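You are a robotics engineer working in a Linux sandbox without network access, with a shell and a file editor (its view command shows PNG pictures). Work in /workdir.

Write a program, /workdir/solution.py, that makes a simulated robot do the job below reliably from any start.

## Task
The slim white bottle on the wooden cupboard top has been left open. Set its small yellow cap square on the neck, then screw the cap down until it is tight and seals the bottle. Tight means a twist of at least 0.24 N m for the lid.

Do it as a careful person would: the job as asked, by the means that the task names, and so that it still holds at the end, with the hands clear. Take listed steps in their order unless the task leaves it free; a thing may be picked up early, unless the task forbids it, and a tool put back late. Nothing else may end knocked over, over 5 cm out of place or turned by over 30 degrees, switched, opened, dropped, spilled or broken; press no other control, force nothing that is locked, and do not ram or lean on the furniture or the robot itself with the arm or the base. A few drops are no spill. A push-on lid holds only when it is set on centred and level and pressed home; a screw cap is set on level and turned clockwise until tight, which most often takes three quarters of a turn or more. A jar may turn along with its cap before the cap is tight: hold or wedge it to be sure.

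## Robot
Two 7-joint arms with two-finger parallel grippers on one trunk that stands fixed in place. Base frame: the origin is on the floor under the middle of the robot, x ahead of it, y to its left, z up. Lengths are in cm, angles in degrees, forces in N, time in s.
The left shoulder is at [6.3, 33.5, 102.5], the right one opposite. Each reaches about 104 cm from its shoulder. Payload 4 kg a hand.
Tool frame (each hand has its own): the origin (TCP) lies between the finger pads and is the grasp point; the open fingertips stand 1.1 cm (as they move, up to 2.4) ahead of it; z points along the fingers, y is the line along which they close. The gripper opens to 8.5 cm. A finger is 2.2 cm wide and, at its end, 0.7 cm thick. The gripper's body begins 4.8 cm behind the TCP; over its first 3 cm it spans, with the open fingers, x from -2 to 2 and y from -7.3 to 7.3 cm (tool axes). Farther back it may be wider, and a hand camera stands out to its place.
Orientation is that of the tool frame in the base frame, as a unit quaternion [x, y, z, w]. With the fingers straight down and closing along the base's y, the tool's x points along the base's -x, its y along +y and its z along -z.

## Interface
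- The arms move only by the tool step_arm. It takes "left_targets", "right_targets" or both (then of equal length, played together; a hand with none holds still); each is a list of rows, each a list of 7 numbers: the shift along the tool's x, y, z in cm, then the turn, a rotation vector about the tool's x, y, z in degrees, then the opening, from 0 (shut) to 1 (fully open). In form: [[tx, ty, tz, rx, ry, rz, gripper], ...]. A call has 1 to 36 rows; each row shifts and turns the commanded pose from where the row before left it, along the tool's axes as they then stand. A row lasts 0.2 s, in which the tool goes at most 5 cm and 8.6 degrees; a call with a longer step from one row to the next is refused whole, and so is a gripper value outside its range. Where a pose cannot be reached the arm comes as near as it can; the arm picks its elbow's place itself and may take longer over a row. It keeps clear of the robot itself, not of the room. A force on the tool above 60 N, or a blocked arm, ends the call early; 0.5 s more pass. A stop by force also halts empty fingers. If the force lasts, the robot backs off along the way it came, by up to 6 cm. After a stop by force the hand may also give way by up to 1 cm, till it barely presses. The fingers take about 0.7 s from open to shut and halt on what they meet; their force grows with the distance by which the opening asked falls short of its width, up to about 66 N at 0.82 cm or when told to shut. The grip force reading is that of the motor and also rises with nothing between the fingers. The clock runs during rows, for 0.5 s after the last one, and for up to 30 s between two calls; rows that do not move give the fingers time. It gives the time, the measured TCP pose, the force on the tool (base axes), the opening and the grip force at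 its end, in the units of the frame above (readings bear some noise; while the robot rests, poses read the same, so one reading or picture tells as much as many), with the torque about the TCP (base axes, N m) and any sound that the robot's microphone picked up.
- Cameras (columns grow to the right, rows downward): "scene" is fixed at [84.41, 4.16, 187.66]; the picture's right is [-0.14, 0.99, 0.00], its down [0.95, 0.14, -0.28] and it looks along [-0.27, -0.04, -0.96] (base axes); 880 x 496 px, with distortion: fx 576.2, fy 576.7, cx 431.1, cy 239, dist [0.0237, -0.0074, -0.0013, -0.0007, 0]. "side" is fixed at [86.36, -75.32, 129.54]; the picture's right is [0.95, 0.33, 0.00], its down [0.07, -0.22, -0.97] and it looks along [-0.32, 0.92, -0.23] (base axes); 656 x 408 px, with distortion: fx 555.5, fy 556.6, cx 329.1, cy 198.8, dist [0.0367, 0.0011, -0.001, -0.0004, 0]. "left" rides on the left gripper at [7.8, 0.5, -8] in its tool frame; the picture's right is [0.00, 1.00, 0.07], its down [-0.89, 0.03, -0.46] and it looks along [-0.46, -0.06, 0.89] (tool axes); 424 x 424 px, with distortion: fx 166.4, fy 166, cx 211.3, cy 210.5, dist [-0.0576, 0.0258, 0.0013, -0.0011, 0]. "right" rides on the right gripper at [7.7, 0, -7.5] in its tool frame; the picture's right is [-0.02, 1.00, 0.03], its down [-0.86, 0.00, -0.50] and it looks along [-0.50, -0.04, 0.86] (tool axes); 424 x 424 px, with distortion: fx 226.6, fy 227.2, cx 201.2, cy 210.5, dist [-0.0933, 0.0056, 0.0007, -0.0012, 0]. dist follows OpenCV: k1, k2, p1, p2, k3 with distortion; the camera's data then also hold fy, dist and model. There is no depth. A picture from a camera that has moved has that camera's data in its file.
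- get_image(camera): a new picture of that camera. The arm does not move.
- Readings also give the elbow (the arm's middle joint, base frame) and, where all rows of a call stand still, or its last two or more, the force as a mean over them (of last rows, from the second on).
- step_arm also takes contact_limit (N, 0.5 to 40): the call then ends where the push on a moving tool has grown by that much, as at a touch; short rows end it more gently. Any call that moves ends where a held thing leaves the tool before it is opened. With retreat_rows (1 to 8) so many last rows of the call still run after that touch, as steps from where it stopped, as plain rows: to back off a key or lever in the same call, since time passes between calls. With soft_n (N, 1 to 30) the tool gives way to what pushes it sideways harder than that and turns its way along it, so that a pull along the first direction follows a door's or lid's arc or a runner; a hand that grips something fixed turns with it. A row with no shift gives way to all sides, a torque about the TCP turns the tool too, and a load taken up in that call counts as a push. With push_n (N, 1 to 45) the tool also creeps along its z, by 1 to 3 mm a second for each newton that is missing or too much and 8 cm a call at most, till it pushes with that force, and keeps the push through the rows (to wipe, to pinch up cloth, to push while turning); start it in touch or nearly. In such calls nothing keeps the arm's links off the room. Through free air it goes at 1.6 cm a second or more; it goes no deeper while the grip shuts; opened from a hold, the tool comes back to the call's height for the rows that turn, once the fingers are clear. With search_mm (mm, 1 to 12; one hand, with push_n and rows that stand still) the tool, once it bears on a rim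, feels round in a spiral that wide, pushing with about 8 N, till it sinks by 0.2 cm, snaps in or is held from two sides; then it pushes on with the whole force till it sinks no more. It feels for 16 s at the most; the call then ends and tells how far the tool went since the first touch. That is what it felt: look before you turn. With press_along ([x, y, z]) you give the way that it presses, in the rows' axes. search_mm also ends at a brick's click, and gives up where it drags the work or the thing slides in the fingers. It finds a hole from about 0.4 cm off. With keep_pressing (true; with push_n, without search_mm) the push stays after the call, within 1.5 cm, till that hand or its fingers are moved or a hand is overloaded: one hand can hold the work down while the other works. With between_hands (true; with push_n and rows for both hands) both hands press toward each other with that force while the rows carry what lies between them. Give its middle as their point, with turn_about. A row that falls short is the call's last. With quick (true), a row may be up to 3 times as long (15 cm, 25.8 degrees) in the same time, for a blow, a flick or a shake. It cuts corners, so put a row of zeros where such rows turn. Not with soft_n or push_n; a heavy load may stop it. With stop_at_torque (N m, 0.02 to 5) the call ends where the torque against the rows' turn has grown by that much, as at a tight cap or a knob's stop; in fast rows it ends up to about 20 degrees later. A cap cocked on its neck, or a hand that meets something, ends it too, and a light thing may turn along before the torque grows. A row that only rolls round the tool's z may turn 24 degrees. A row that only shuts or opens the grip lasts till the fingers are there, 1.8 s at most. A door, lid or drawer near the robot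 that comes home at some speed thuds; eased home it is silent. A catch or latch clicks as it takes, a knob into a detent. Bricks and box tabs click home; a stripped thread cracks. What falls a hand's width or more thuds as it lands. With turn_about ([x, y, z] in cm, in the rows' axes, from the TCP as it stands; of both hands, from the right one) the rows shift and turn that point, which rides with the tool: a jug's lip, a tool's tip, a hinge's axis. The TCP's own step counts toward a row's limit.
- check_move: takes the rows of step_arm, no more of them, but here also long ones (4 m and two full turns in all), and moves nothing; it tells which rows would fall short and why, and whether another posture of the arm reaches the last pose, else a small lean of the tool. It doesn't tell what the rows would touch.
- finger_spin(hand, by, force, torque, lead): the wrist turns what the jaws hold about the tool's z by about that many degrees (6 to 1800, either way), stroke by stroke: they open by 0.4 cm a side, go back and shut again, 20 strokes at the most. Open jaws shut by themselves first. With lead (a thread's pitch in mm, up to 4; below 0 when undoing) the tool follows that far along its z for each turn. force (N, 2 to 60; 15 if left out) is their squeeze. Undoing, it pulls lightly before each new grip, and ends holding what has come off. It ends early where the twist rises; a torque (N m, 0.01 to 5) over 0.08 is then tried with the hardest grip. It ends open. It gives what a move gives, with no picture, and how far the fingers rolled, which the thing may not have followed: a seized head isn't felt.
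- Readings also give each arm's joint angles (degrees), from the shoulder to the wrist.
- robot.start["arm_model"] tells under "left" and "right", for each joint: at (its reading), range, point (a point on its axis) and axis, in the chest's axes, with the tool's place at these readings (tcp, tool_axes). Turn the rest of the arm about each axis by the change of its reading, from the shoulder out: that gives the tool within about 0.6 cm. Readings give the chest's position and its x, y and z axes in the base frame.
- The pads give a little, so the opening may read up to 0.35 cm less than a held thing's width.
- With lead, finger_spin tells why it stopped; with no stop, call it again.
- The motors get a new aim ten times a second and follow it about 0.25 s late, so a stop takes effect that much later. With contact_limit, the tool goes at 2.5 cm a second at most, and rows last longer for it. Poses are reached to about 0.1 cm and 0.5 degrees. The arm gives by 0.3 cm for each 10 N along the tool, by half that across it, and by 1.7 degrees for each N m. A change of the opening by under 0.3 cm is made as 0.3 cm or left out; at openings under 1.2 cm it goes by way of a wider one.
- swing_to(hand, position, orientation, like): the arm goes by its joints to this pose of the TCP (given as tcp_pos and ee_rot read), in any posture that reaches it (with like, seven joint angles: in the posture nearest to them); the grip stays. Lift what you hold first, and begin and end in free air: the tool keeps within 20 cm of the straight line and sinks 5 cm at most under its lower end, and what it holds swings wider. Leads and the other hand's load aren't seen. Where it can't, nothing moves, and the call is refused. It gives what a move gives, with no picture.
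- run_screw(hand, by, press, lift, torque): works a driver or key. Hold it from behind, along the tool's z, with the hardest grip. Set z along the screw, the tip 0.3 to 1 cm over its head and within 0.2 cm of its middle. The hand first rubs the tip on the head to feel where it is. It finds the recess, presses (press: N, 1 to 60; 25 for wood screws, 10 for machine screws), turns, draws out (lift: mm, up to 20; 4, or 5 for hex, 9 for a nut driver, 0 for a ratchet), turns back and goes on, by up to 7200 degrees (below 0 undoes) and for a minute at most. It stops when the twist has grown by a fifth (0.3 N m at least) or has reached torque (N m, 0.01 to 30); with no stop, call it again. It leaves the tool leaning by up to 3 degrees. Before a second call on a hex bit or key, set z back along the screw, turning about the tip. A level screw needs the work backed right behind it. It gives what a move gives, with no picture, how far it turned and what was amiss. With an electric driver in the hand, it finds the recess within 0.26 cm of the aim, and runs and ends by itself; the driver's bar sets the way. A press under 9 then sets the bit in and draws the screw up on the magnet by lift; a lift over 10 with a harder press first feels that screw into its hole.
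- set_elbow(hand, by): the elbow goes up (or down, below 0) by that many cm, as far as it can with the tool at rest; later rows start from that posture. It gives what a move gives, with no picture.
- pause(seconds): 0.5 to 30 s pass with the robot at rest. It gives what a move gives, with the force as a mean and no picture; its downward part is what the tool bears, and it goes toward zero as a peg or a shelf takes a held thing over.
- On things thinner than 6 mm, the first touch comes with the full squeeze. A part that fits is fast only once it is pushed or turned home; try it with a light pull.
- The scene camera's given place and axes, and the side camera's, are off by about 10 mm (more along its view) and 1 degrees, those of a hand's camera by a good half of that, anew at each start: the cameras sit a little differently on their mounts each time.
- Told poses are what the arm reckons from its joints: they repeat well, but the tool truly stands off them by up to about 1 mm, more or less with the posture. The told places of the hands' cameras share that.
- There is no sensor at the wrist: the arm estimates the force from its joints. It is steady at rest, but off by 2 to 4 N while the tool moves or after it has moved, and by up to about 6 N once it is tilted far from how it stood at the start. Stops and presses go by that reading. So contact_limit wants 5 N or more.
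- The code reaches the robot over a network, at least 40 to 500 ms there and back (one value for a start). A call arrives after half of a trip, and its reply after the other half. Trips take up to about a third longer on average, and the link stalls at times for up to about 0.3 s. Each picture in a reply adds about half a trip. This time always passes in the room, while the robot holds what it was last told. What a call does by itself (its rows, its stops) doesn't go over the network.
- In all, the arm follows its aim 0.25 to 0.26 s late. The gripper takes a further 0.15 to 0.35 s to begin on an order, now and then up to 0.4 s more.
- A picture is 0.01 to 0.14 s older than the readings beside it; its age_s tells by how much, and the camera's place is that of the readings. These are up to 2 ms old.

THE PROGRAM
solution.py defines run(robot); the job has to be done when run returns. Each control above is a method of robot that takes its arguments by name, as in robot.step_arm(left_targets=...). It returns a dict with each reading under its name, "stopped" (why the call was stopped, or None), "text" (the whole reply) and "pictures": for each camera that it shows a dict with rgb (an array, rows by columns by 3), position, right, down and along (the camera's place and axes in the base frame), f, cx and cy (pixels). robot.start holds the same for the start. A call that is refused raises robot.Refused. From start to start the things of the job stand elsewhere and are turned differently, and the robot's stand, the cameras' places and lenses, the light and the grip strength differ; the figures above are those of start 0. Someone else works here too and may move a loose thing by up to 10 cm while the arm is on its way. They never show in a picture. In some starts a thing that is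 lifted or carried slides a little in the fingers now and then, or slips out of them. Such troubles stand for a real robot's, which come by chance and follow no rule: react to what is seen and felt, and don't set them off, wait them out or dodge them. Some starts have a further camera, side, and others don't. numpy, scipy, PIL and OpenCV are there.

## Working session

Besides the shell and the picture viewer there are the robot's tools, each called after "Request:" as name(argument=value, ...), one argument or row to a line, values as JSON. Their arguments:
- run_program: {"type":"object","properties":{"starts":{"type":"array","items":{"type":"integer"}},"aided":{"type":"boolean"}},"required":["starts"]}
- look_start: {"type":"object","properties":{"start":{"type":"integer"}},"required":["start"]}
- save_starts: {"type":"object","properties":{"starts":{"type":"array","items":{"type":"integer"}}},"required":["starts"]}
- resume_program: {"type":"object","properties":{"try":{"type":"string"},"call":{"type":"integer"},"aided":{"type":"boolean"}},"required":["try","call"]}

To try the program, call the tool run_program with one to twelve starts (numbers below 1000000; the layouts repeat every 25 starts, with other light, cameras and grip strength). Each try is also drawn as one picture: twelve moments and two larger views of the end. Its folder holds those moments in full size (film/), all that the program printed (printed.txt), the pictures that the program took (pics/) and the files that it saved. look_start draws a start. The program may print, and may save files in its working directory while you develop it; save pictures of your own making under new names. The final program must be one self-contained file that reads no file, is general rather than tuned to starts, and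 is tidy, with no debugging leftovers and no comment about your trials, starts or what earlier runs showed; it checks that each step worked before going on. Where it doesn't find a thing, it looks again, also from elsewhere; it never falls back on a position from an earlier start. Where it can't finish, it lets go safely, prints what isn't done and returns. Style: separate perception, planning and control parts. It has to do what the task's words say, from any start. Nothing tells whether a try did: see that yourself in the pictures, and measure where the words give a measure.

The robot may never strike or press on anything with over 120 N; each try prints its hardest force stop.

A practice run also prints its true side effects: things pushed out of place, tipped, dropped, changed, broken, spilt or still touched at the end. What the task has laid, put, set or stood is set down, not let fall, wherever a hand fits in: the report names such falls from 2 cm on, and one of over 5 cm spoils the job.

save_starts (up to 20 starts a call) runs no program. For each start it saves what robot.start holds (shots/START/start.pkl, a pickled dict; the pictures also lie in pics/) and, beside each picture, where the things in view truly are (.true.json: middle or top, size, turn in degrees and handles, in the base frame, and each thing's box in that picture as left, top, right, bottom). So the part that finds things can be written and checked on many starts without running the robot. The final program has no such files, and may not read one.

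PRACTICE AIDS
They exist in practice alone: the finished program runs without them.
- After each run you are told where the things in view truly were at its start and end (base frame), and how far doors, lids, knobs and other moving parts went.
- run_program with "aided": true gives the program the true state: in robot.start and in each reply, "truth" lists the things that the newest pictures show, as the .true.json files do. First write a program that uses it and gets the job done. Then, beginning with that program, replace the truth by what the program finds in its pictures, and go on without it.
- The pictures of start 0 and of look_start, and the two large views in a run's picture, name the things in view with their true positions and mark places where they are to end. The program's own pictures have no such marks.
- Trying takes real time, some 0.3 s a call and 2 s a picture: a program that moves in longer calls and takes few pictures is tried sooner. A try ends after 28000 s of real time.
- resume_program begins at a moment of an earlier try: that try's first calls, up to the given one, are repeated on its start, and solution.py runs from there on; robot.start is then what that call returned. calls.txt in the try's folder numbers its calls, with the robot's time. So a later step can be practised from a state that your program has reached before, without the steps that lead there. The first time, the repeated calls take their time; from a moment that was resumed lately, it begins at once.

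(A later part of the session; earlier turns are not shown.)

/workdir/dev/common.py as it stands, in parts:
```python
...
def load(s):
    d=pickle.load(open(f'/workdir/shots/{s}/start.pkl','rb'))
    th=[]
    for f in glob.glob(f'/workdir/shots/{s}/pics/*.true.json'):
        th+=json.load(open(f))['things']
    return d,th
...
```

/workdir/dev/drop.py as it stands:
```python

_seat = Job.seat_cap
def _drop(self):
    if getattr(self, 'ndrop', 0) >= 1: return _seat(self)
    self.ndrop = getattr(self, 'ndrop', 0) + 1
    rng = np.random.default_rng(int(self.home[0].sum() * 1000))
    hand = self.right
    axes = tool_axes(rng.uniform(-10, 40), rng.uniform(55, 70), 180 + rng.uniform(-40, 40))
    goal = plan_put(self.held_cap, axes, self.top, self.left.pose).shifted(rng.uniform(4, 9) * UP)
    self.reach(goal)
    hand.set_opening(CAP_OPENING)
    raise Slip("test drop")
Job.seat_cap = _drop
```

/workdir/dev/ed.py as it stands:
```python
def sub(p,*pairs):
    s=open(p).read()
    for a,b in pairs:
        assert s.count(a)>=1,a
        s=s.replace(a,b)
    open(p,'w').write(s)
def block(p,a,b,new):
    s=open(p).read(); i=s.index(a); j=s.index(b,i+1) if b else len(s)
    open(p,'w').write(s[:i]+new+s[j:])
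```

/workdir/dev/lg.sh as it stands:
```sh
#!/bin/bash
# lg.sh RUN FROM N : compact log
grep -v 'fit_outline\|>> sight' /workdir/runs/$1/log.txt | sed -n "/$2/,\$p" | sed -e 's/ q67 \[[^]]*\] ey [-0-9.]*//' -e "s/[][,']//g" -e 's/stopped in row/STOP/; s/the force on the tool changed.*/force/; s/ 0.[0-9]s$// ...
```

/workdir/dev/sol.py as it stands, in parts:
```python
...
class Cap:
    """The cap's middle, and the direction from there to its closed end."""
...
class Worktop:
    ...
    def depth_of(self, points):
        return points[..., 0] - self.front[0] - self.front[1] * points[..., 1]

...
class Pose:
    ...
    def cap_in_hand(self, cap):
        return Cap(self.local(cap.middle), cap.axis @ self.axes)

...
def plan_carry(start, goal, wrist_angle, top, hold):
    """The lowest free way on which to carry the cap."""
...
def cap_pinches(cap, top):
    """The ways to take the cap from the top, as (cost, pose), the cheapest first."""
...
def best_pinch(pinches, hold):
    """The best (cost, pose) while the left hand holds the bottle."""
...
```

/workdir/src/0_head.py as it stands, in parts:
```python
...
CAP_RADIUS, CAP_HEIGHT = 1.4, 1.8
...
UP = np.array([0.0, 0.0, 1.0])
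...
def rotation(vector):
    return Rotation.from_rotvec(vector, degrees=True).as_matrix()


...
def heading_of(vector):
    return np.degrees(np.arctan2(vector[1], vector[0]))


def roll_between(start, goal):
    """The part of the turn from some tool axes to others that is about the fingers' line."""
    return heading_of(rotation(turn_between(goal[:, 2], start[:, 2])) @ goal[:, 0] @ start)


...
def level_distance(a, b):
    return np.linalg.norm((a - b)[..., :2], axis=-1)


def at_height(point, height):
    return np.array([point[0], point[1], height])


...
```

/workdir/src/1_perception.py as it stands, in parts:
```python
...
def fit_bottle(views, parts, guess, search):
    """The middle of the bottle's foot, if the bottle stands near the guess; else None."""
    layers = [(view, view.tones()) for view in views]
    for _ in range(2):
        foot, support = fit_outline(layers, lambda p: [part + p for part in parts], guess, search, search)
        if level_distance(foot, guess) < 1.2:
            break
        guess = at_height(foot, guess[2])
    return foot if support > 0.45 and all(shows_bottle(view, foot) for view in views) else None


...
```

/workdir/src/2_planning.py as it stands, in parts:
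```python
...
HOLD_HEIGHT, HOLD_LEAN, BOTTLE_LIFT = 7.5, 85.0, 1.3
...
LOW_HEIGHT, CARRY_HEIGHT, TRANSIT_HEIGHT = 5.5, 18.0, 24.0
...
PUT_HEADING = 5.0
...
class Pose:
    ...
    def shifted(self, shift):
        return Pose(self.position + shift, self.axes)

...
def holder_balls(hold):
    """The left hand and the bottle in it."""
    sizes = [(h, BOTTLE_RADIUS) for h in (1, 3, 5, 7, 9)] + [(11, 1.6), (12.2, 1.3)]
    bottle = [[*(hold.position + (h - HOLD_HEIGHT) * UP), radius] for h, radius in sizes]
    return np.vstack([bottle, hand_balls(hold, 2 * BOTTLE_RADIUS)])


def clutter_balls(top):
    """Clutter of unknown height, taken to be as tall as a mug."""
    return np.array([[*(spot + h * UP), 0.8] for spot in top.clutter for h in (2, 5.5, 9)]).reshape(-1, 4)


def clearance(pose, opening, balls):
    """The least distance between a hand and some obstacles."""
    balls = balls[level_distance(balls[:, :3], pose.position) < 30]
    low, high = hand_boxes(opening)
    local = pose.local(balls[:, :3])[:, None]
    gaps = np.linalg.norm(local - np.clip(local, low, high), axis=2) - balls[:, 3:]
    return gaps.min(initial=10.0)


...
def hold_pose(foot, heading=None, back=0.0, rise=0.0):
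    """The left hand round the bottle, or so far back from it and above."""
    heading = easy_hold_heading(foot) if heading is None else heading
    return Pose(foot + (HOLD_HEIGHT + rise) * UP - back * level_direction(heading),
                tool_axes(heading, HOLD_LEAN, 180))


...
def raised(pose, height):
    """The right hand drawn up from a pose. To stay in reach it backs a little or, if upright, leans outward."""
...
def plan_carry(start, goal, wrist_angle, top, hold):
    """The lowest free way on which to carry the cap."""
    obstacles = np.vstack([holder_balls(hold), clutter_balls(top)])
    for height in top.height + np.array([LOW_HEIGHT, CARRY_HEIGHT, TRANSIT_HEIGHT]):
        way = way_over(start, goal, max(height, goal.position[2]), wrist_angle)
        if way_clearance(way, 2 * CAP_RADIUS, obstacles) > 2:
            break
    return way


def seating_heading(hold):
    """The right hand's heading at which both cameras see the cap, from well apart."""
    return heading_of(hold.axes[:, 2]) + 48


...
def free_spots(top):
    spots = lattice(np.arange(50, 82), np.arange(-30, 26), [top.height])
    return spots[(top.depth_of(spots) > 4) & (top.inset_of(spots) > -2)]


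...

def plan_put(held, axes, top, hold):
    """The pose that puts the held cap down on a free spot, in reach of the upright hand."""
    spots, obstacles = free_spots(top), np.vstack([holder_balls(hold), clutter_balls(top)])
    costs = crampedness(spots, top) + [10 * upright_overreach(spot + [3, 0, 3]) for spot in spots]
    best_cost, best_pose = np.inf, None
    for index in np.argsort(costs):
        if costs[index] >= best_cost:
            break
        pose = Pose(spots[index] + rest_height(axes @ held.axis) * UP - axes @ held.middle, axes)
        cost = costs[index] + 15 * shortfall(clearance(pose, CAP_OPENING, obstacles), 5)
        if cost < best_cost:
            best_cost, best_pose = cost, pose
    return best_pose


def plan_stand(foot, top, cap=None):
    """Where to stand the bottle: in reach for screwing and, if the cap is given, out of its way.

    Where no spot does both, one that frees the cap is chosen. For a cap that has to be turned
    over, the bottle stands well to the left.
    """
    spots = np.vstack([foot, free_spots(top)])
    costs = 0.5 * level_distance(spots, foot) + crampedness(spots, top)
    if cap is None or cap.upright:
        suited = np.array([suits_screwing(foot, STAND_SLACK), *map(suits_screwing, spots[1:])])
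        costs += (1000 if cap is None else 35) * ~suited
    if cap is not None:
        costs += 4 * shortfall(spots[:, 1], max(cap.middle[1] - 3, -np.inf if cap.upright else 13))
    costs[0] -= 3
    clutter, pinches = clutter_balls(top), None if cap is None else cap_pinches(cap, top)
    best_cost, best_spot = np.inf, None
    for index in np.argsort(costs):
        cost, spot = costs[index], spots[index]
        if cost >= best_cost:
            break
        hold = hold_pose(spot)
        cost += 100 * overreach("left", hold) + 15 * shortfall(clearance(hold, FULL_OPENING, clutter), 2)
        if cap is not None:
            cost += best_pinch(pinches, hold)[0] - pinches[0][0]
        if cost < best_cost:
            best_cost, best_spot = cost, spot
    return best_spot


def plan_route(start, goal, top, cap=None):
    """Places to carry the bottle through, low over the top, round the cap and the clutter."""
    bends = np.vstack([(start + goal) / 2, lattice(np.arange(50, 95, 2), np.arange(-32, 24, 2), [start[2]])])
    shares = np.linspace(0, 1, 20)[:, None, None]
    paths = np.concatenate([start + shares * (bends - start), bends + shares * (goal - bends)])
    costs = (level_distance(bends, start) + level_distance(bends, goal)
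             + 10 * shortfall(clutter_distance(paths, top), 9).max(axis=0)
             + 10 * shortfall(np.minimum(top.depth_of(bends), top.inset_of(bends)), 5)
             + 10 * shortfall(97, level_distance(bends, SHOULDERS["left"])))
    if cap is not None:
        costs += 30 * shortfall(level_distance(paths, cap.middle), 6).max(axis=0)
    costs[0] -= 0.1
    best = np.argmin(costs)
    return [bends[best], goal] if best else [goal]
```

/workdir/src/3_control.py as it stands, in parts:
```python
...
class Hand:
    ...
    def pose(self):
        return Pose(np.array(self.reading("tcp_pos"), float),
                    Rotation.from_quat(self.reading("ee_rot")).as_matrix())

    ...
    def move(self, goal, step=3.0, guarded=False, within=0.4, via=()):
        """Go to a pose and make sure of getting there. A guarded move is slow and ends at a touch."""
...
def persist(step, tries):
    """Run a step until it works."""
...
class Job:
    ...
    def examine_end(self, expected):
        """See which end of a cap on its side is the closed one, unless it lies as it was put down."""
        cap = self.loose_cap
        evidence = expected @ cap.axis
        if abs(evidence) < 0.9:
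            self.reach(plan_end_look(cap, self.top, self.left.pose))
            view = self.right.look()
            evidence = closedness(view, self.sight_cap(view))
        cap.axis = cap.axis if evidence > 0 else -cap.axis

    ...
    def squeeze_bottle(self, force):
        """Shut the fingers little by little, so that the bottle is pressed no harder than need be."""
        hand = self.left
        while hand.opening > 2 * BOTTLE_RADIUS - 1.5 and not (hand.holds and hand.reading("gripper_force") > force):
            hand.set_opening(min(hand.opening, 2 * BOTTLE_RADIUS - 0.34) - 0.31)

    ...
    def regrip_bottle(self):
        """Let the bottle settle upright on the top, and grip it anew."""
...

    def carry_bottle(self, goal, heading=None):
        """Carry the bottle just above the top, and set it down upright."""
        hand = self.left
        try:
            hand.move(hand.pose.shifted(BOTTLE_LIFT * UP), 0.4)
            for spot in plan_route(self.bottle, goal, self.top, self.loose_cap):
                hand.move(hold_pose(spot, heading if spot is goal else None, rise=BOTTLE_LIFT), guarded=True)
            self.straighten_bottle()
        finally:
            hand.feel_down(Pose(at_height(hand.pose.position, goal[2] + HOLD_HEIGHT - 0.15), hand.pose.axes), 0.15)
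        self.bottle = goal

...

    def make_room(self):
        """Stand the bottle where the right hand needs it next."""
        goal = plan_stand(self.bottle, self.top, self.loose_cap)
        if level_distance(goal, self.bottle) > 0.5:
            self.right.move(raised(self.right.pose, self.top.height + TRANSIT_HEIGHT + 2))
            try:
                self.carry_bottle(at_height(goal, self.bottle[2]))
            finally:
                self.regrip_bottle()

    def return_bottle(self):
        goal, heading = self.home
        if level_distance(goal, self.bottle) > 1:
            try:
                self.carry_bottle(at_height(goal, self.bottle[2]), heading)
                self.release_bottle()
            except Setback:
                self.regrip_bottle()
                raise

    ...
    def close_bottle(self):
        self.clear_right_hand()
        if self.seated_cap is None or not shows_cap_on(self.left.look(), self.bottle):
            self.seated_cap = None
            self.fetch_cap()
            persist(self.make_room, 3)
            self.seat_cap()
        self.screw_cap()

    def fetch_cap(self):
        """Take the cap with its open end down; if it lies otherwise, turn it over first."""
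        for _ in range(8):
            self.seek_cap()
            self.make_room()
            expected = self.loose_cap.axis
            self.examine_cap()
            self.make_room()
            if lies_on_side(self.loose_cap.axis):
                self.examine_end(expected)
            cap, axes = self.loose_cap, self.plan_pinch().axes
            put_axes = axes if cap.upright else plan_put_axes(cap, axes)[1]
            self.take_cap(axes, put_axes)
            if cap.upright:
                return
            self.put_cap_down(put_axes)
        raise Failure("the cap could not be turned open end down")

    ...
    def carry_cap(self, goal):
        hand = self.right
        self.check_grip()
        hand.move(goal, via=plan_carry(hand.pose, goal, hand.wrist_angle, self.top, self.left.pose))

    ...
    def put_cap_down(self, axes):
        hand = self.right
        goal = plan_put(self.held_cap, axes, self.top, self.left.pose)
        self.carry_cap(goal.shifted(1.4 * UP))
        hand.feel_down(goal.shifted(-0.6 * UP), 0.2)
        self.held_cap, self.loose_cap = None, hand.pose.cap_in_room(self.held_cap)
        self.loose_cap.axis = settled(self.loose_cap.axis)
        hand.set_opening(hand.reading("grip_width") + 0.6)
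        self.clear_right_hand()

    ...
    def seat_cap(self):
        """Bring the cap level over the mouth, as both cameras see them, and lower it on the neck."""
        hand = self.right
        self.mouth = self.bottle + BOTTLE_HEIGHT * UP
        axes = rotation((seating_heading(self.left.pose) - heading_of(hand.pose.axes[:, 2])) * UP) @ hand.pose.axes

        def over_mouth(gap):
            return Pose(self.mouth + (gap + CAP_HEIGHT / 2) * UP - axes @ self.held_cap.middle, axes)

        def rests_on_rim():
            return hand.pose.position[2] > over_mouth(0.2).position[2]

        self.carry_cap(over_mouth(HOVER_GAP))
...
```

Request:
run_program(
  starts=[35,43,45,27,29,31,34,38],
)

```text
start 35: the program ran to its end; ended at 1582 s after 823 calls; force stops 0; side effects: none; picture: runs/030_start35/film.png
truly, at the start (base frame, cm): micellar water bottle middle [77.8, 10.6, 97.4], turned -45.0 degrees; teaspoon middle [56.9, -28.3, 91.4], turned -162.0 degrees; lid middle [71.1, -1.5, 91.6], turned 41.0 degrees; mug middle [67.2, -40.6, 95.5], turned -151.0 degrees
truly, at the end (base frame, cm): micellar water bottle middle [78.3, 10.2, 97.4], turned -48.0 degrees; lid middle [78.3, 10.2, 103.5], turned 19.0 degrees; lid middle [87.2, 19.2, 98.2], turned -139.0 degrees; lid middle [88.1, 12.5, 98.2], turned -117.0 degrees; oil dropper bottle middle [87.2, 19.2, 94.7], turned -139.0 degrees; oil dropper bottle middle [88.1, 12.5, 94.7], turned -117.0 degrees; scent diffuser mist key middle [84.3, 33.0, 94.4], slid to -0.0 (shut 0.0, open 0.2); scent diffuser lid middle [92.6, 35.5, 103.5], turned to -0.0 degrees (shut 0.0, open 80.0); teaspoon middle [56.9, -28.3, 91.4], turned -162.0 degrees; scent diffuser middle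 [90.9, 35.6, 95.9], turned -94.0 degrees
truly, parts that move: scent diffuser mist key slides from 0 (shut) to 2 (open) mm: -0 at the start, -0 to -0 on the way, -0 at the end; scent diffuser lid turns from 0 (shut) to 80 (open) degrees: -0 at the start, -0 to -0 on the way, -0 at the end; kettle lid turns from 0 (shut) to 82 (open) degrees: -0 at the start, -0 to -0 on the way, -0 at the end
TEST bottle belief off [-3.61  5.64  0.  ] until stage 2
Trying again: the bottle is not where it was
TEST cap belief off [-8.68 -2.23  0.  ] mode 1
Trying again: the cap is not where it was
Trying again: a held thing left the fingers
Trying again: the cap is no longer in the fingers
Trying again: a held thing left the fingers
Trying again: a held thing left the fingers
Trying again: a held thing left the fingers
Trying again: a held thing left the fingers
Trying again: a held thing left the fingers
Trying again: a held thing left the fingers
Trying again: the cap is no longer in the fingers
Trying again: a held thing left the fingers
Trying again: a held thing left the fingers
Trying again: a held thing left the fingers
Trying again: the cap is no longer in the fingers
The cap is tight: 0.91 N m after 275 degrees.
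Done: the bottle stands closed in its place.

start 43: the program ran to its end; ended at 226 s after 128 calls; force stops 0; side effects: none; picture: runs/030_start43/film.png
truly, at the start (base frame, cm): micellar water bottle middle [54.3, 6.1, 97.6], turned 16.0 degrees; teaspoon middle [65.7, -29.7, 91.7], turned 176.0 degrees; mug middle [63.5, -39.6, 95.7], turned -102.0 degrees
truly, at the end (base frame, cm): micellar water bottle middle [54.2, 6.0, 97.6], turned 17.0 degrees; lid middle [54.2, 6.0, 103.7], turned -175.0 degrees; lid middle [90.0, 14.9, 98.4], turned -80.0 degrees; lid middle [89.6, 9.3, 98.4], turned -87.0 degrees; scent diffuser mist key middle [81.7, 28.6, 94.7], slid to -0.0 (shut 0.0, open 0.2); scent diffuser lid middle [90.0, 31.3, 103.8], turned to -0.0 degrees (shut 0.0, open 80.0); oil dropper bottle middle [90.0, 14.9, 95.0], turned -80.0 degrees; oil dropper bottle middle [89.6, 9.3, 95.0], turned -87.0 degrees; scent diffuser middle [88.3, 31.4, 96.2], turned -92.0 degrees; teaspoon middle [65.7, -29.7, 91.7], turned 176.0 degrees; mug middle [63.5, -39.6, 95.7], turned -102.0 degrees
truly, parts that move: scent diffuser mist key slides from 0 (shut) to 2 (open) mm: -0 at the start, -0 to -0 on the way, -0 at the end; scent diffuser lid turns from 0 (shut) to 80 (open) degrees: -0 at the start, -0 to -0 on the way, -0 at the end
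TEST bottle belief off [-5.71 -0.98  0.  ] until stage 0
Trying again: the bottle is not where it was
TEST cap belief off [-6.45 -4.02  0.  ] mode 2
Trying again: the cap is not where it was
The cap is tight: 0.53 N m after 272 degrees.
Done: the bottle stands closed in its place.

start 45: the program ran to its end; ended at 225 s after 140 calls; force stops 0; side effects: none; picture: runs/030_start45/film.png
truly, at the start (base frame, cm): micellar water bottle middle [59.5, 5.4, 98.1], turned -90.0 degrees; teaspoon middle [58.8, -27.3, 92.2], turned -176.0 degrees; mug middle [64.4, -37.1, 96.2], turned -89.0 degrees; lid middle [69.2, 4.6, 92.4], turned 148.0 degrees
truly, at the end (base frame, cm): micellar water bottle middle [59.6, 5.3, 98.1], turned -92.0 degrees; lid middle [59.6, 5.3, 104.2], turned -138.0 degrees; lid middle [89.0, 21.4, 98.9], turned -116.0 degrees; lid middle [86.9, 26.4, 98.9], turned -90.0 degrees; oil dropper bottle middle [89.0, 21.4, 95.5], turned -116.0 degrees; oil dropper bottle middle [86.9, 26.4, 95.5], turned -90.0 degrees; scent diffuser mist key middle [75.9, 39.7, 95.2], slid to -0.0 (shut 0.0, open 0.2); scent diffuser lid middle [83.8, 43.4, 104.3], turned to -0.0 degrees (shut 0.0, open 80.0); teaspoon middle [58.8, -27.3, 92.2], turned -176.0 degrees; scent diffuser middle [82.1, 43.2, 96.7], turned -85.0 degrees; mug middle [64.4, -37.1, 96.2], turned -89.0 degrees; mint tea box middle [97.4, 14.3, 146.5], turned -90.0 degrees
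truly, parts that move: scent diffuser mist key slides from 0 (shut) to 2 (open) mm: -0 at the start, -0 to -0 on the way, -0 at the end; scent diffuser lid turns from 0 (shut) to 80 (open) degrees: -0 at the start, -0 to -0 on the way, -0 at the end; kettle lid turns from 0 (shut) to 82 (open) degrees: -0 at the start, -0 to -0 on the way, -0 at the end
TEST bottle belief off [-4.06  6.68  0.  ] until stage 0
Trying again: the bottle is not where it was
TEST cap belief off [ 1.13 -3.54  0.  ] mode 0
Trying again: the cap is not where it was
The cap is tight: 0.55 N m after 273 degrees.
Done: the bottle stands closed in its place.

start 27: the program ran to its end; ended at 206 s after 116 calls; force stops 0; side effects: none; picture: runs/030_start27/film.png
truly, at the start (base frame, cm): micellar water bottle middle [67.0, 5.4, 97.3], turned 44.0 degrees; teaspoon middle [66.4, -25.9, 91.3], turned 172.0 degrees; mug middle [68.0, -35.2, 95.4], turned -40.0 degrees
truly, at the end (base frame, cm): micellar water bottle middle [67.0, 5.3, 97.3], turned 43.0 degrees; lid middle [67.0, 5.3, 103.4], turned -175.0 degrees; lid middle [78.3, 17.6, 98.1], turned -78.0 degrees; lid middle [77.4, 24.4, 98.1], turned -121.0 degrees; oil dropper bottle middle [78.3, 17.6, 94.6], turned -78.0 degrees; oil dropper bottle middle [77.4, 24.4, 94.6], turned -121.0 degrees; scent diffuser mist key middle [77.7, 37.2, 94.3], slid to -0.0 (shut 0.0, open 0.2); scent diffuser lid middle [85.7, 40.6, 103.4], turned to -0.0 degrees (shut 0.0, open 80.0); scent diffuser middle [83.9, 40.5, 95.8], turned -87.0 degrees; teaspoon middle [66.4, -25.9, 91.3], turned 172.0 degrees; mug middle [68.0, -35.2, 95.4], turned -40.0 degrees; mint tea box middle [98.4, 11.2, 145.6], turned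 -92.0 degrees; camomile box middle [97.4, 22.9, 145.6], turned -90.0 degrees
truly, parts that move: scent diffuser mist key slides from 0 (shut) to 2 (open) mm: -0 at the start, -0 to -0 on the way, -0 at the end; scent diffuser lid turns from 0 (shut) to 80 (open) degrees: -0 at the start, -0 to -0 on the way, -0 at the end
TEST bottle belief off [-5.46  5.12  0.  ] until stage 2
TEST cap belief off [0.72 2.69 0.  ] mode 1
Trying again: the cap is not where it was
The cap is tight: 0.51 N m after 273 degrees.
Done: the bottle stands closed in its place.

start 29: the program ran to its end; ended at 243 s after 128 calls; force stops 0; side effects: none; picture: runs/030_start29/film.png
truly, at the start (base frame, cm): micellar water bottle middle [71.8, -2.4, 98.2], turned -174.0 degrees; mug middle [64.3, -42.1, 96.3], turned -53.0 degrees
truly, at the end (base frame, cm): micellar water bottle middle [71.8, -2.4, 98.2], turned -178.0 degrees; lid middle [71.8, -2.4, 104.3], turned 130.0 degrees; lid middle [90.1, 17.7, 99.0], turned -31.0 degrees; lid middle [91.1, 10.9, 99.0], turned -113.0 degrees; scent diffuser mist key middle [83.1, 30.7, 95.3], slid to -0.0 (shut 0.0, open 0.2); oil dropper bottle middle [90.1, 17.7, 95.6], turned -31.0 degrees; oil dropper bottle middle [91.1, 10.9, 95.6], turned -113.0 degrees; scent diffuser lid middle [91.2, 33.9, 104.4], turned to -0.0 degrees (shut 0.0, open 80.0); scent diffuser middle [89.4, 33.9, 96.8], turned -89.0 degrees; teaspoon middle [71.3, -28.8, 92.3], turned -178.0 degrees
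truly, parts that move: scent diffuser mist key slides from 0 (shut) to 2 (open) mm: -0 at the start, -0 to -0 on the way, -0 at the end; scent diffuser lid turns from 0 (shut) to 80 (open) degrees: -0 at the start, -0 to -0 on the way, -0 at the end
TEST bottle belief off [5.54 1.88 0.  ] until stage 0
Trying again: the bottle is not where it was
TEST cap belief off [-0.85  2.98  0.  ] mode 1
Trying again: the cap is not where it was
The cap is tight: 0.53 N m after 274 degrees.
Done: the bottle stands closed in its place.

start 31: the program ran to its end; ended at 234 s after 131 calls; force stops 0; side effects: none; picture: runs/030_start31/film.png
truly, at the start (base frame, cm): micellar water bottle middle [89.9, -15.8, 97.3], turned 10.0 degrees; teaspoon middle [59.2, -30.1, 91.4], turned 158.0 degrees; mug middle [60.4, -45.7, 95.4], turned -98.0 degrees
truly, at the end (base frame, cm): micellar water bottle middle [89.8, -15.8, 97.3], turned 8.0 degrees; scent diffuser mist key middle [84.3, 28.2, 94.4], slid to -0.0 (shut 0.0, open 0.2); scent diffuser lid middle [92.7, 30.7, 103.5], turned to -0.0 degrees (shut 0.0, open 80.0); scent diffuser middle [90.9, 30.8, 95.9], turned -93.0 degrees; lid middle [99.1, 9.4, 98.1], turned -57.0 degrees; lid middle [98.3, 3.8, 98.1], turned -77.0 degrees; teaspoon middle [59.2, -30.1, 91.4], turned 158.0 degrees; lid middle [89.8, -15.8, 103.4], turned 179.0 degrees; oil dropper bottle middle [99.1, 9.4, 94.7], turned -57.0 degrees; oil dropper bottle middle [98.3, 3.8, 94.7], turned -77.0 degrees
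truly, parts that move: scent diffuser mist key slides from 0 (shut) to 2 (open) mm: -0 at the start, -0 to -0 on the way, -0 at the end; scent diffuser lid turns from 0 (shut) to 80 (open) degrees: -0 at the start, -0 to -0 on the way, -0 at the end
TEST bottle belief off [-6.84  3.37  0.  ] until stage 1
Trying again: the bottle is not where it was
TEST cap belief off [-1.8   4.88  0.  ] mode 0
Trying again: the cap is not where it was
The cap is tight: 0.38 N m after 274 degrees.
Done: the bottle stands closed in its place.

start 34: the program ran to its end; ended at 223 s after 116 calls; force stops 0; side effects: none; picture: runs/030_start34/film.png
truly, at the start (base frame, cm): micellar water bottle middle [83.5, -11.7, 96.7], turned 134.0 degrees; teaspoon middle [58.5, -36.4, 90.7], turned -151.0 degrees; mug middle [56.6, -51.0, 94.8], turned -92.0 degrees; lid middle [72.2, -15.4, 90.9], turned 55.0 degrees
truly, at the end (base frame, cm): micellar water bottle middle [83.6, -11.6, 96.7], turned 131.0 degrees; scent diffuser mist key middle [83.1, 25.3, 93.7], slid to -0.0 (shut 0.0, open 0.2); scent diffuser lid middle [91.5, 27.4, 102.8], turned to -0.0 degrees (shut 0.0, open 80.0); lid middle [83.6, -11.6, 102.8], turned 154.0 degrees; scent diffuser middle [89.8, 27.6, 95.2], turned -96.0 degrees
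truly, parts that move: scent diffuser mist key slides from 0 (shut) to 2 (open) mm: -0 at the start, -0 to -0 on the way, -0 at the end; scent diffuser lid turns from 0 (shut) to 80 (open) degrees: -0 at the start, -0 to -0 on the way, -0 at the end
TEST bottle belief off [0.13 3.03 0.  ] until stage 1
TEST cap belief off [-5.43 -0.65  0.  ] mode 2
Trying again: the cap is not where it was
The cap is tight: 0.74 N m after 275 degrees.
Done: the bottle stands closed in its place.

start 38: the program ran to its end; ended at 259 s after 123 calls; force stops 0; side effects: none; picture: runs/030_start38/film.png
truly, at the start (base frame, cm): micellar water bottle middle [92.3, 4.5, 97.9], turned 141.0 degrees; teaspoon middle [61.1, -27.3, 92.0], turned 174.0 degrees; lid middle [67.9, -0.4, 92.2], turned 129.0 degrees; mug middle [65.8, -36.6, 96.0], turned -107.0 degrees
truly, at the end (base frame, cm): micellar water bottle middle [91.8, 4.8, 97.9], turned 137.0 degrees; lid middle [91.8, 4.8, 104.0], turned -132.0 degrees; scent diffuser mist key middle [78.4, 34.1, 95.0], slid to -0.0 (shut 0.0, open 0.2); scent diffuser lid middle [86.6, 37.1, 104.1], turned to -0.0 degrees (shut 0.0, open 80.0); scent diffuser middle [84.8, 37.1, 96.5], turned -90.0 degrees; teaspoon middle [61.1, -27.3, 92.0], turned 174.0 degrees; lid middle [102.6, 14.4, 98.7], turned -120.0 degrees; mug middle [65.8, -36.6, 96.0], turned -107.0 degrees; lid middle [103.3, 21.0, 98.7], turned -59.0 degrees; camomile box middle [97.4, 18.8, 146.3], turned -93.0 degrees; oil dropper bottle middle [102.6, 14.4, 95.3], turned -120.0 degrees
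truly, parts that move: scent diffuser mist key slides from 0 (shut) to 2 (open) mm: -0 at the start, -0 to -0 on the way, -0 at the end; scent diffuser lid turns from 0 (shut) to 80 (open) degrees: -0 at the start, -0 to -0 on the way, -0 at the end
TEST bottle belief off [ 1.38 -3.39  0.  ] until stage 0
TEST cap belief off [2.95 2.02 0.  ] mode 1
Trying again: the cap is not where it was
The cap is tight: 0.58 N m after 273 degrees.
Done: the bottle stands closed in its place.
```

```bash
cd /workdir; dev/lg.sh 030_start35 'close_bottle' 9000 > /tmp/l35.txt; grep -n 'find_cap_lie\|>> pinch_cap\|>> put_cap_down\|>> seat_cap\|! close_bottle\|left the tool\|left the' /tmp/l35.txt | grep -v '! carry_cap\|! put_cap\|! fetch\|! seat' | cut -c1-130 | head -90
```

```text
54:  = find_cap_lie Cap(71.12 -1.47 91.6  0. 0. 1.)
67:  ! close_bottle Setback(the cap is not where it was)
101:  = find_cap_lie Cap(71.18 -1.49 91.6  0. 0. 1.)
122:>> pinch_cap
126: #82 R 139.2 67.39 -2.25 102.81 F 0.2 -0.2 -1.9 w 2.28 0.6 STOP 4  the held thing left the tool; the commanded pose is now the
127:  ! make_room Slip(a held thing left the fingers)
150:>> seat_cap
156:  ! close_bottle Slip(the cap is no longer in the fingers)
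209:  = find_cap_lie Cap(74.79 -0.36 91.58 -0. -0. -1.)
250:>> pinch_cap
252:>> put_cap_down
257: #136 R 244.2 68.28 -4.22 96.26 F 1.3 0.4 -0.5 w 2.28 0.1 STOP 14  the held thing left the tool; the commanded pose is now the
261:  ! close_bottle Slip(a held thing left the fingers)
314:  = find_cap_lie Cap(76.84  0.49 91.63 -0. -0. -1.)
356:>> pinch_cap
358:>> put_cap_down
363: #180 R 330.4 66.9 -3.34 96.31 F 0.1 0.1 -1.9 w 2.2 0.1 STOP 15  the held thing left the tool; the commanded pose is now the m
367:  ! close_bottle Slip(a held thing left the fingers)
420:  = find_cap_lie Cap(75.69 -0.42 91.64 -0. -0. -1.)
461:>> pinch_cap
463:>> put_cap_down
468: #223 R 413.0 73.99 -0.8 96.23 F -0.3 -0.3 -1.1 w 2.24 0.1 STOP 8  the held thing left the tool; the commanded pose is now the
472:  ! close_bottle Slip(a held thing left the fingers)
525:  = find_cap_lie Cap(77.1   0.96 91.61 -0. -0. -1.)
565:>> pinch_cap
567:>> put_cap_down
572: #265 R 493.1 75.31 0.57 96.19 F 0.0 -1.5 -0.5 w 2.28 0.1 STOP 4  the held thing left the tool; the commanded pose is now the 
576:  ! close_bottle Slip(a held thing left the fingers)
629:  = find_cap_lie Cap(77.12  1.04 91.64 -0. -0. -1.)
670:>> pinch_cap
672:>> put_cap_down
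711:  = find_cap_lie Cap(64.62 -8.09 92.1  -1.   -0.06 -0.  )
734:>> pinch_cap
736:>> put_cap_down
775:  = find_cap_lie Cap(63.96 -5.2  92.12 -0.99 -0.1  -0.  )
798:>> pinch_cap
800:>> put_cap_down
805: #358 R 672.1 64.02 -8.11 94.76 F 1.0 -0.1 0.5 w 2.2 0.1 STOP 17  the held thing left the tool; the commanded pose is now the 
809:  ! close_bottle Slip(a held thing left the fingers)
864:  = find_cap_lie Cap(67.87 -9.17 91.59 -0. -0. -1.)
904:>> pinch_cap
906:>> put_cap_down
945:  = find_cap_lie Cap(64.6  -7.93 92.09 -1.   -0.08 -0.  )
967:>> pinch_cap
969:>> put_cap_down
1008:  = find_cap_lie Cap(64.01 -4.87 92.11 -1.   -0.08 -0.  )
1030:>> pinch_cap
1032:>> put_cap_down
1071:  = find_cap_lie Cap(63.88 -5.06 91.62 0. 0. 1.)
1092:>> pinch_cap
1096: #474 R 897.3 56.59 -6.48 112.97 F 1.8 0.2 -0.8 w 2.28 0.1 heard: thud STOP 8  the held thing left the tool; the commanded po
1097:  ! make_room Slip(a held thing left the fingers)
1119:>> seat_cap
1125:  ! close_bottle Slip(the cap is no longer in the fingers)
1178:  = find_cap_lie Cap(73.43 -2.15 91.6  -0. -0. -1.)
1218:>> pinch_cap
1220:>> put_cap_down
1259:  = find_cap_lie Cap(63.59 -4.48 92.12 -1.   -0.09 -0.  )
1281:>> pinch_cap
1283:>> put_cap_down
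1288: #550 R 1044.1 63.65 -4.51 96.26 F -0.5 0.3 -1.3 w 2.16 0.1 STOP 6  the held thing left the tool; the commanded pose is now t
1292:  ! close_bottle Slip(a held thing left the fingers)
1346:  = find_cap_lie Cap( 58.49 -16.02  92.11  0.9  -0.43  0.  )
1395:>> pinch_cap
1397:>> put_cap_down
1436:  = find_cap_lie Cap(64.06 -5.08 92.14 -1.   -0.09 -0.  )
1458:>> pinch_cap
1460:>> put_cap_down
1465: #620 R 1178.7 61.69 -5.23 96.11 F -1.2 -0.6 0.2 w 2.32 0.1 STOP 14  the held thing left the tool; the commanded pose is now 
1469:  ! close_bottle Slip(a held thing left the fingers)
1503:  = find_cap_lie Cap(62.47 -6.32 91.62 0. 0. 1.)
1524:>> pinch_cap
1528: #642 R 1220.3 58.3 -7.19 103.88 F 1.5 -1.1 -0.3 w 2.2 0.1 STOP 5  the held thing left the tool; the commanded pose is now th
1529:  ! make_room Slip(a held thing left the fingers)
1551:>> seat_cap
1557:  ! close_bottle Slip(the cap is no longer in the fingers)
1613:  = find_cap_lie Cap(67.61 -5.7  91.62 -0. -0. -1.)
1653:>> pinch_cap
1655:>> put_cap_down
1694:  = find_cap_lie Cap(63.4  -4.74 92.12 -1.   -0.07 -0.  )
1716:>> pinch_cap
1718:>> put_cap_down
1757:  = find_cap_lie Cap(65.   -8.03 92.08 -1.  -0.1 -0. )
1779:>> pinch_cap
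1781:>> put_cap_down
1820:  = find_cap_lie Cap(64.   -4.92 91.62 0. 0. 1.)
1842:>> pinch_cap
1866:>> seat_cap
1892:>> pinch_cap
```

```bash
cd /workdir/dev; cat t7.py; cat > e.py <<'EOF'
from ed import *
V='../src/1_perception.py'; P='../src/2_planning.py'; C='../src/3_control.py'
sub(V,("return foot if support > 0.45 and","return foot if support > 0.48 and"))
sub(P,("np.vstack([holder_balls(hold), clutter_balls(top)])","obstacle_balls(top, [hold])"),
('''def clearance(pose, opening, balls):''','''def obstacle_balls(top, holds):
    return np.vstack([clutter_balls(top), *map(holder_balls, holds)])


def clearance(pose, opening, balls):'''),
("def plan_put(held, axes, top, hold):","def plan_put(held, axes, top, holds):"),
("free_spots(top), obstacle_balls(top, [hold])","free_spots(top), obstacle_balls(top, holds)"),
('''def plan_stand(''','''def plan_wait(pose, held, top, route):
    """Where the right hand waits while the bottle goes along a route: with the cap low down, if there is room."""
    if held is not None:
        holds = [hold_pose(spot) for leg in zip(route, route[1:]) for spot in np.linspace(*leg, 8)]
        low = raised(plan_put(held, headed(pose.axes, PUT_HEADING), top, holds), top.height + LOW_HEIGHT)
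        if clearance(low, 2 * CAP_RADIUS, obstacle_balls(top, holds)) > 2.5:
            return low
    return raised(pose, top.height + TRANSIT_HEIGHT + 2)


def plan_stand('''))
sub('../src/0_head.py',('''def roll_between(''','''def headed(axes, heading):
    """Leaning tool axes, swivelled to another compass heading."""
    return rotation((heading - heading_of(axes[:, 2])) * UP) @ axes


def roll_between('''))
block(C,'    def make_room(','    def return_bottle(','''    def make_room(self):
        """Stand the bottle where the right hand needs it next."""
        goal = at_height(plan_stand(self.bottle, self.top, self.loose_cap), self.bottle[2])
        if level_distance(goal, self.bottle) < 0.5:
            return
        route = plan_route(self.bottle, goal, self.top, self.loose_cap)
        wait = plan_wait(self.right.pose, self.held_cap, self.top, route)
        if self.held_cap is None:
            self.right.move(wait)
        else:
            self.carry_cap(wait)
        try:
            self.carry_bottle(route)
        finally:
            self.regrip_bottle()

''')
sub(C,("def carry_bottle(self, goal, heading=None):","def carry_bottle(self, route, heading=None):"),
('''        hand = self.left
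        try:
            hand.move(hand.pose.shifted(BOTTLE_LIFT''','''        hand, goal = self.left, route[-1]
        try:
            hand.move(hand.pose.shifted(BOTTLE_LIFT'''),
("for spot in plan_route(self.bottle, goal, self.top, self.loose_cap):","for spot in route[1:]:"),
("self.carry_bottle(at_height(goal, self.bottle[2]), heading)","self.carry_bottle(plan_route(self.bottle, at_height(goal, self.bottle[2]), self.top), heading)"),
("persist(self.make_room, 3)","self.make_room()"),
("plan_put(self.held_cap, axes, self.top, self.left.pose)","plan_put(self.held_cap, axes, self.top, [self.left.pose])"),
("rotation((seating_heading(self.left.pose) - heading_of(hand.pose.axes[:, 2])) * UP) @ hand.pose.axes","headed(hand.pose.axes, seating_heading(self.left.pose))"))
sub(P,("return [bends[best], goal] if best else [goal]","return [start, bends[best], goal] if best else [start, goal]"))
sub('drop.py',("self.left.pose)","[self.left.pose])"))
EOF
python3 e.py; cd ..; ./build.sh dev
```

```text
from off import *
import time
T=pickle.load(open('tops.pk','rb'))
def hl(p): return '%d/%d'%(heading_of(p.axes[:,2]),round(np.degrees(np.arccos(-.99999*p.axes[2,2]))))
for k,(top,foot,c) in T.items():
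    t=time.time(); cap=Cap(c,UP); s=plan_stand(foot,top,cap); h=hold_pose(s); p=best_pinch(cap_pinches(cap,top),h)[1]
    s2=s if suits_screwing(s) else plan_stand(s,top)
    goal=Pose(s2+18.2*UP,tool_axes(seating_heading(hold_pose(s2)),20))
    line=f'{k} b{foot[:2].round()} c{c[:2].round()} s{s[:2].round(1)} r{len(plan_route(foot,s,top,cap))} {hl(p)} gap {clearance(p,5.2,holder_balls(h)):.1f} {"" if s2 is s else s2[:2]} d/i {top.depth_of(s2):.0f} {top.inset_of(s2):.0f} H{plan_carry(p,goal,130,top,hold_pose(s2))[0].position[2]-top.height:.0f}'
    cap=Cap(c,-UP); line+=' || '
    for i in range(5):
        if cap.upright: break
        s=plan_stand(s,top,cap); h=hold_pose(s); p=best_pinch(cap_pinches(cap,top),h)[1]; A=plan_put_axes(cap,p.axes)[1]
        p=turning_pinch(cap,top.height,p.axes,A); held=p.cap_in_hand(cap); q=plan_put(held,A,top,h); cap=q.cap_in_room(held)
        if lies_on_side(cap.axis): cap.axis=unit(cap.axis*[1,1,0])
        line+=f'h{plan_carry(p,q.shifted(1.4*UP),130,top,h)[0].position[2]-top.height:.0f} {hl(p)}>({cap.middle[0]:.0f},{cap.middle[1]:.0f}) '
    print(line,'%.1fs'%(time.time()-t))
```

```bash
cd /workdir/dev; cat > t16.py <<'EOF'
from off import *
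import time
T=pickle.load(open('tops.pk','rb'))
def hl(p): return '%d/%d'%(heading_of(p.axes[:,2]),round(np.degrees(np.arccos(-.99999*p.axes[2,2]))))
for k,(top,foot,c) in T.items():
    t=time.time(); cap=Cap(c,UP); s=plan_stand(foot,top,cap); h=hold_pose(s); p=best_pinch(cap_pinches(cap,top),h)[1]
    s2=plan_stand(s,top)
    line=f'{k} b{foot[:2].round()} c{c[:2].round()} s{s[:2].round(1)} {hl(p)}'
    if level_distance(s,s2)>.5:
        route=plan_route(s,s2,top); t=time.time(); w=plan_wait(p,p.cap_in_hand(cap),top,route)
        line+=f' -> {s2[:2]} wait {(w.position-top.height*UP).round()} carry {plan_carry(p,w,130,top,h)[0].position[2]-top.height:.0f} depth {top.depth_of(w.position):.0f} {time.time()-t:.1f}s'
    print(line)
EOF
python3 t16.py
```

```text
0 b[87. -4.] c[ 76. -13.] s[61. -4.] 1/20
1 b[59.  3.] c[72. -2.] s[63.  9.] 10/20 -> [63. -8.] wait [ 69. -21.   6.] carry 6 depth 15 0.2s
21 b[73.  7.] c[82.  5.] s[70. 15.] 12/34 -> [62. -5.] wait [73.  3. 26.] carry 26 depth 15 0.2s
2 b[67.  5.] c[74. -7.] s[58.  2.] 5/20
4 b[71. -2.] c[70. -9.] s[59. -1.] 5/20 -> [63. -8.] wait [ 68. -22.   6.] carry 6 depth 14 0.1s
5 b[ 84. -19.] c[ 77. -18.] s[63. -8.] -2/20
6 b[ 90. -16.] c[ 74. -14.] s[62. -5.] 0/20
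7 b[ 86. -21.] c[ 73. -23.] s[ 65. -12.] -6/20
8 b[ 76. -18.] c[ 66. -19.] s[61. -6.] -1/20
10 b[78. 10.] c[71. -2.] s[76. 11.] 11/20 -> [62. -5.] wait [ 69. -18.   6.] carry 6 depth 18 0.1s
11 b[ 88. -19.] c[ 71. -21.] s[63. -9.] -3/20
12 b[73. -4.] c[ 75. -19.] s[64. -9.] -3/20
13 b[93.  4.] c[68. -0.] s[55.  6.] 12/20 -> [58.  2.] wait [ 66. -14.   6.] carry 6 depth 18 0.0s
14 b[68. -1.] c[70. -8.] s[58.  0.] 6/20
15 b[85.  4.] c[75.  5.] s[54.  6.] 13/27 -> [58.  1.] wait [ 66. -12.   6.] carry 6 depth 16 0.1s
16 b[78. 10.] c[76.  2.] s[55.  6.] 12/27 -> [60. -1.] wait [ 66. -15.   6.] carry 6 depth 14 0.1s
17 b[81.  9.] c[64. -5.] s[55.  5.] 11/20
18 b[54.  6.] c[ 78. -11.] s[61. -3.] 2/20
20 b[60.  5.] c[69.  5.] s[59. 14.] 15/20 -> [58.  1.] wait [ 65. -12.   6.] carry 6 depth 16 0.0s
22 b[68.  3.] c[67. -7.] s[57.  2.] 8/20
9 b[ 84. -12.] c[ 72. -15.] s[62. -6.] 0/20
3 b[ 57. -16.] c[ 75. -10.] s[60. -2.] 3/20
19 b[63.  9.] c[74.  7.] s[62. 14.] 15/27 -> [ 64. -11.] wait [66.  4. 26.] carry 26 depth 13 0.3s
```

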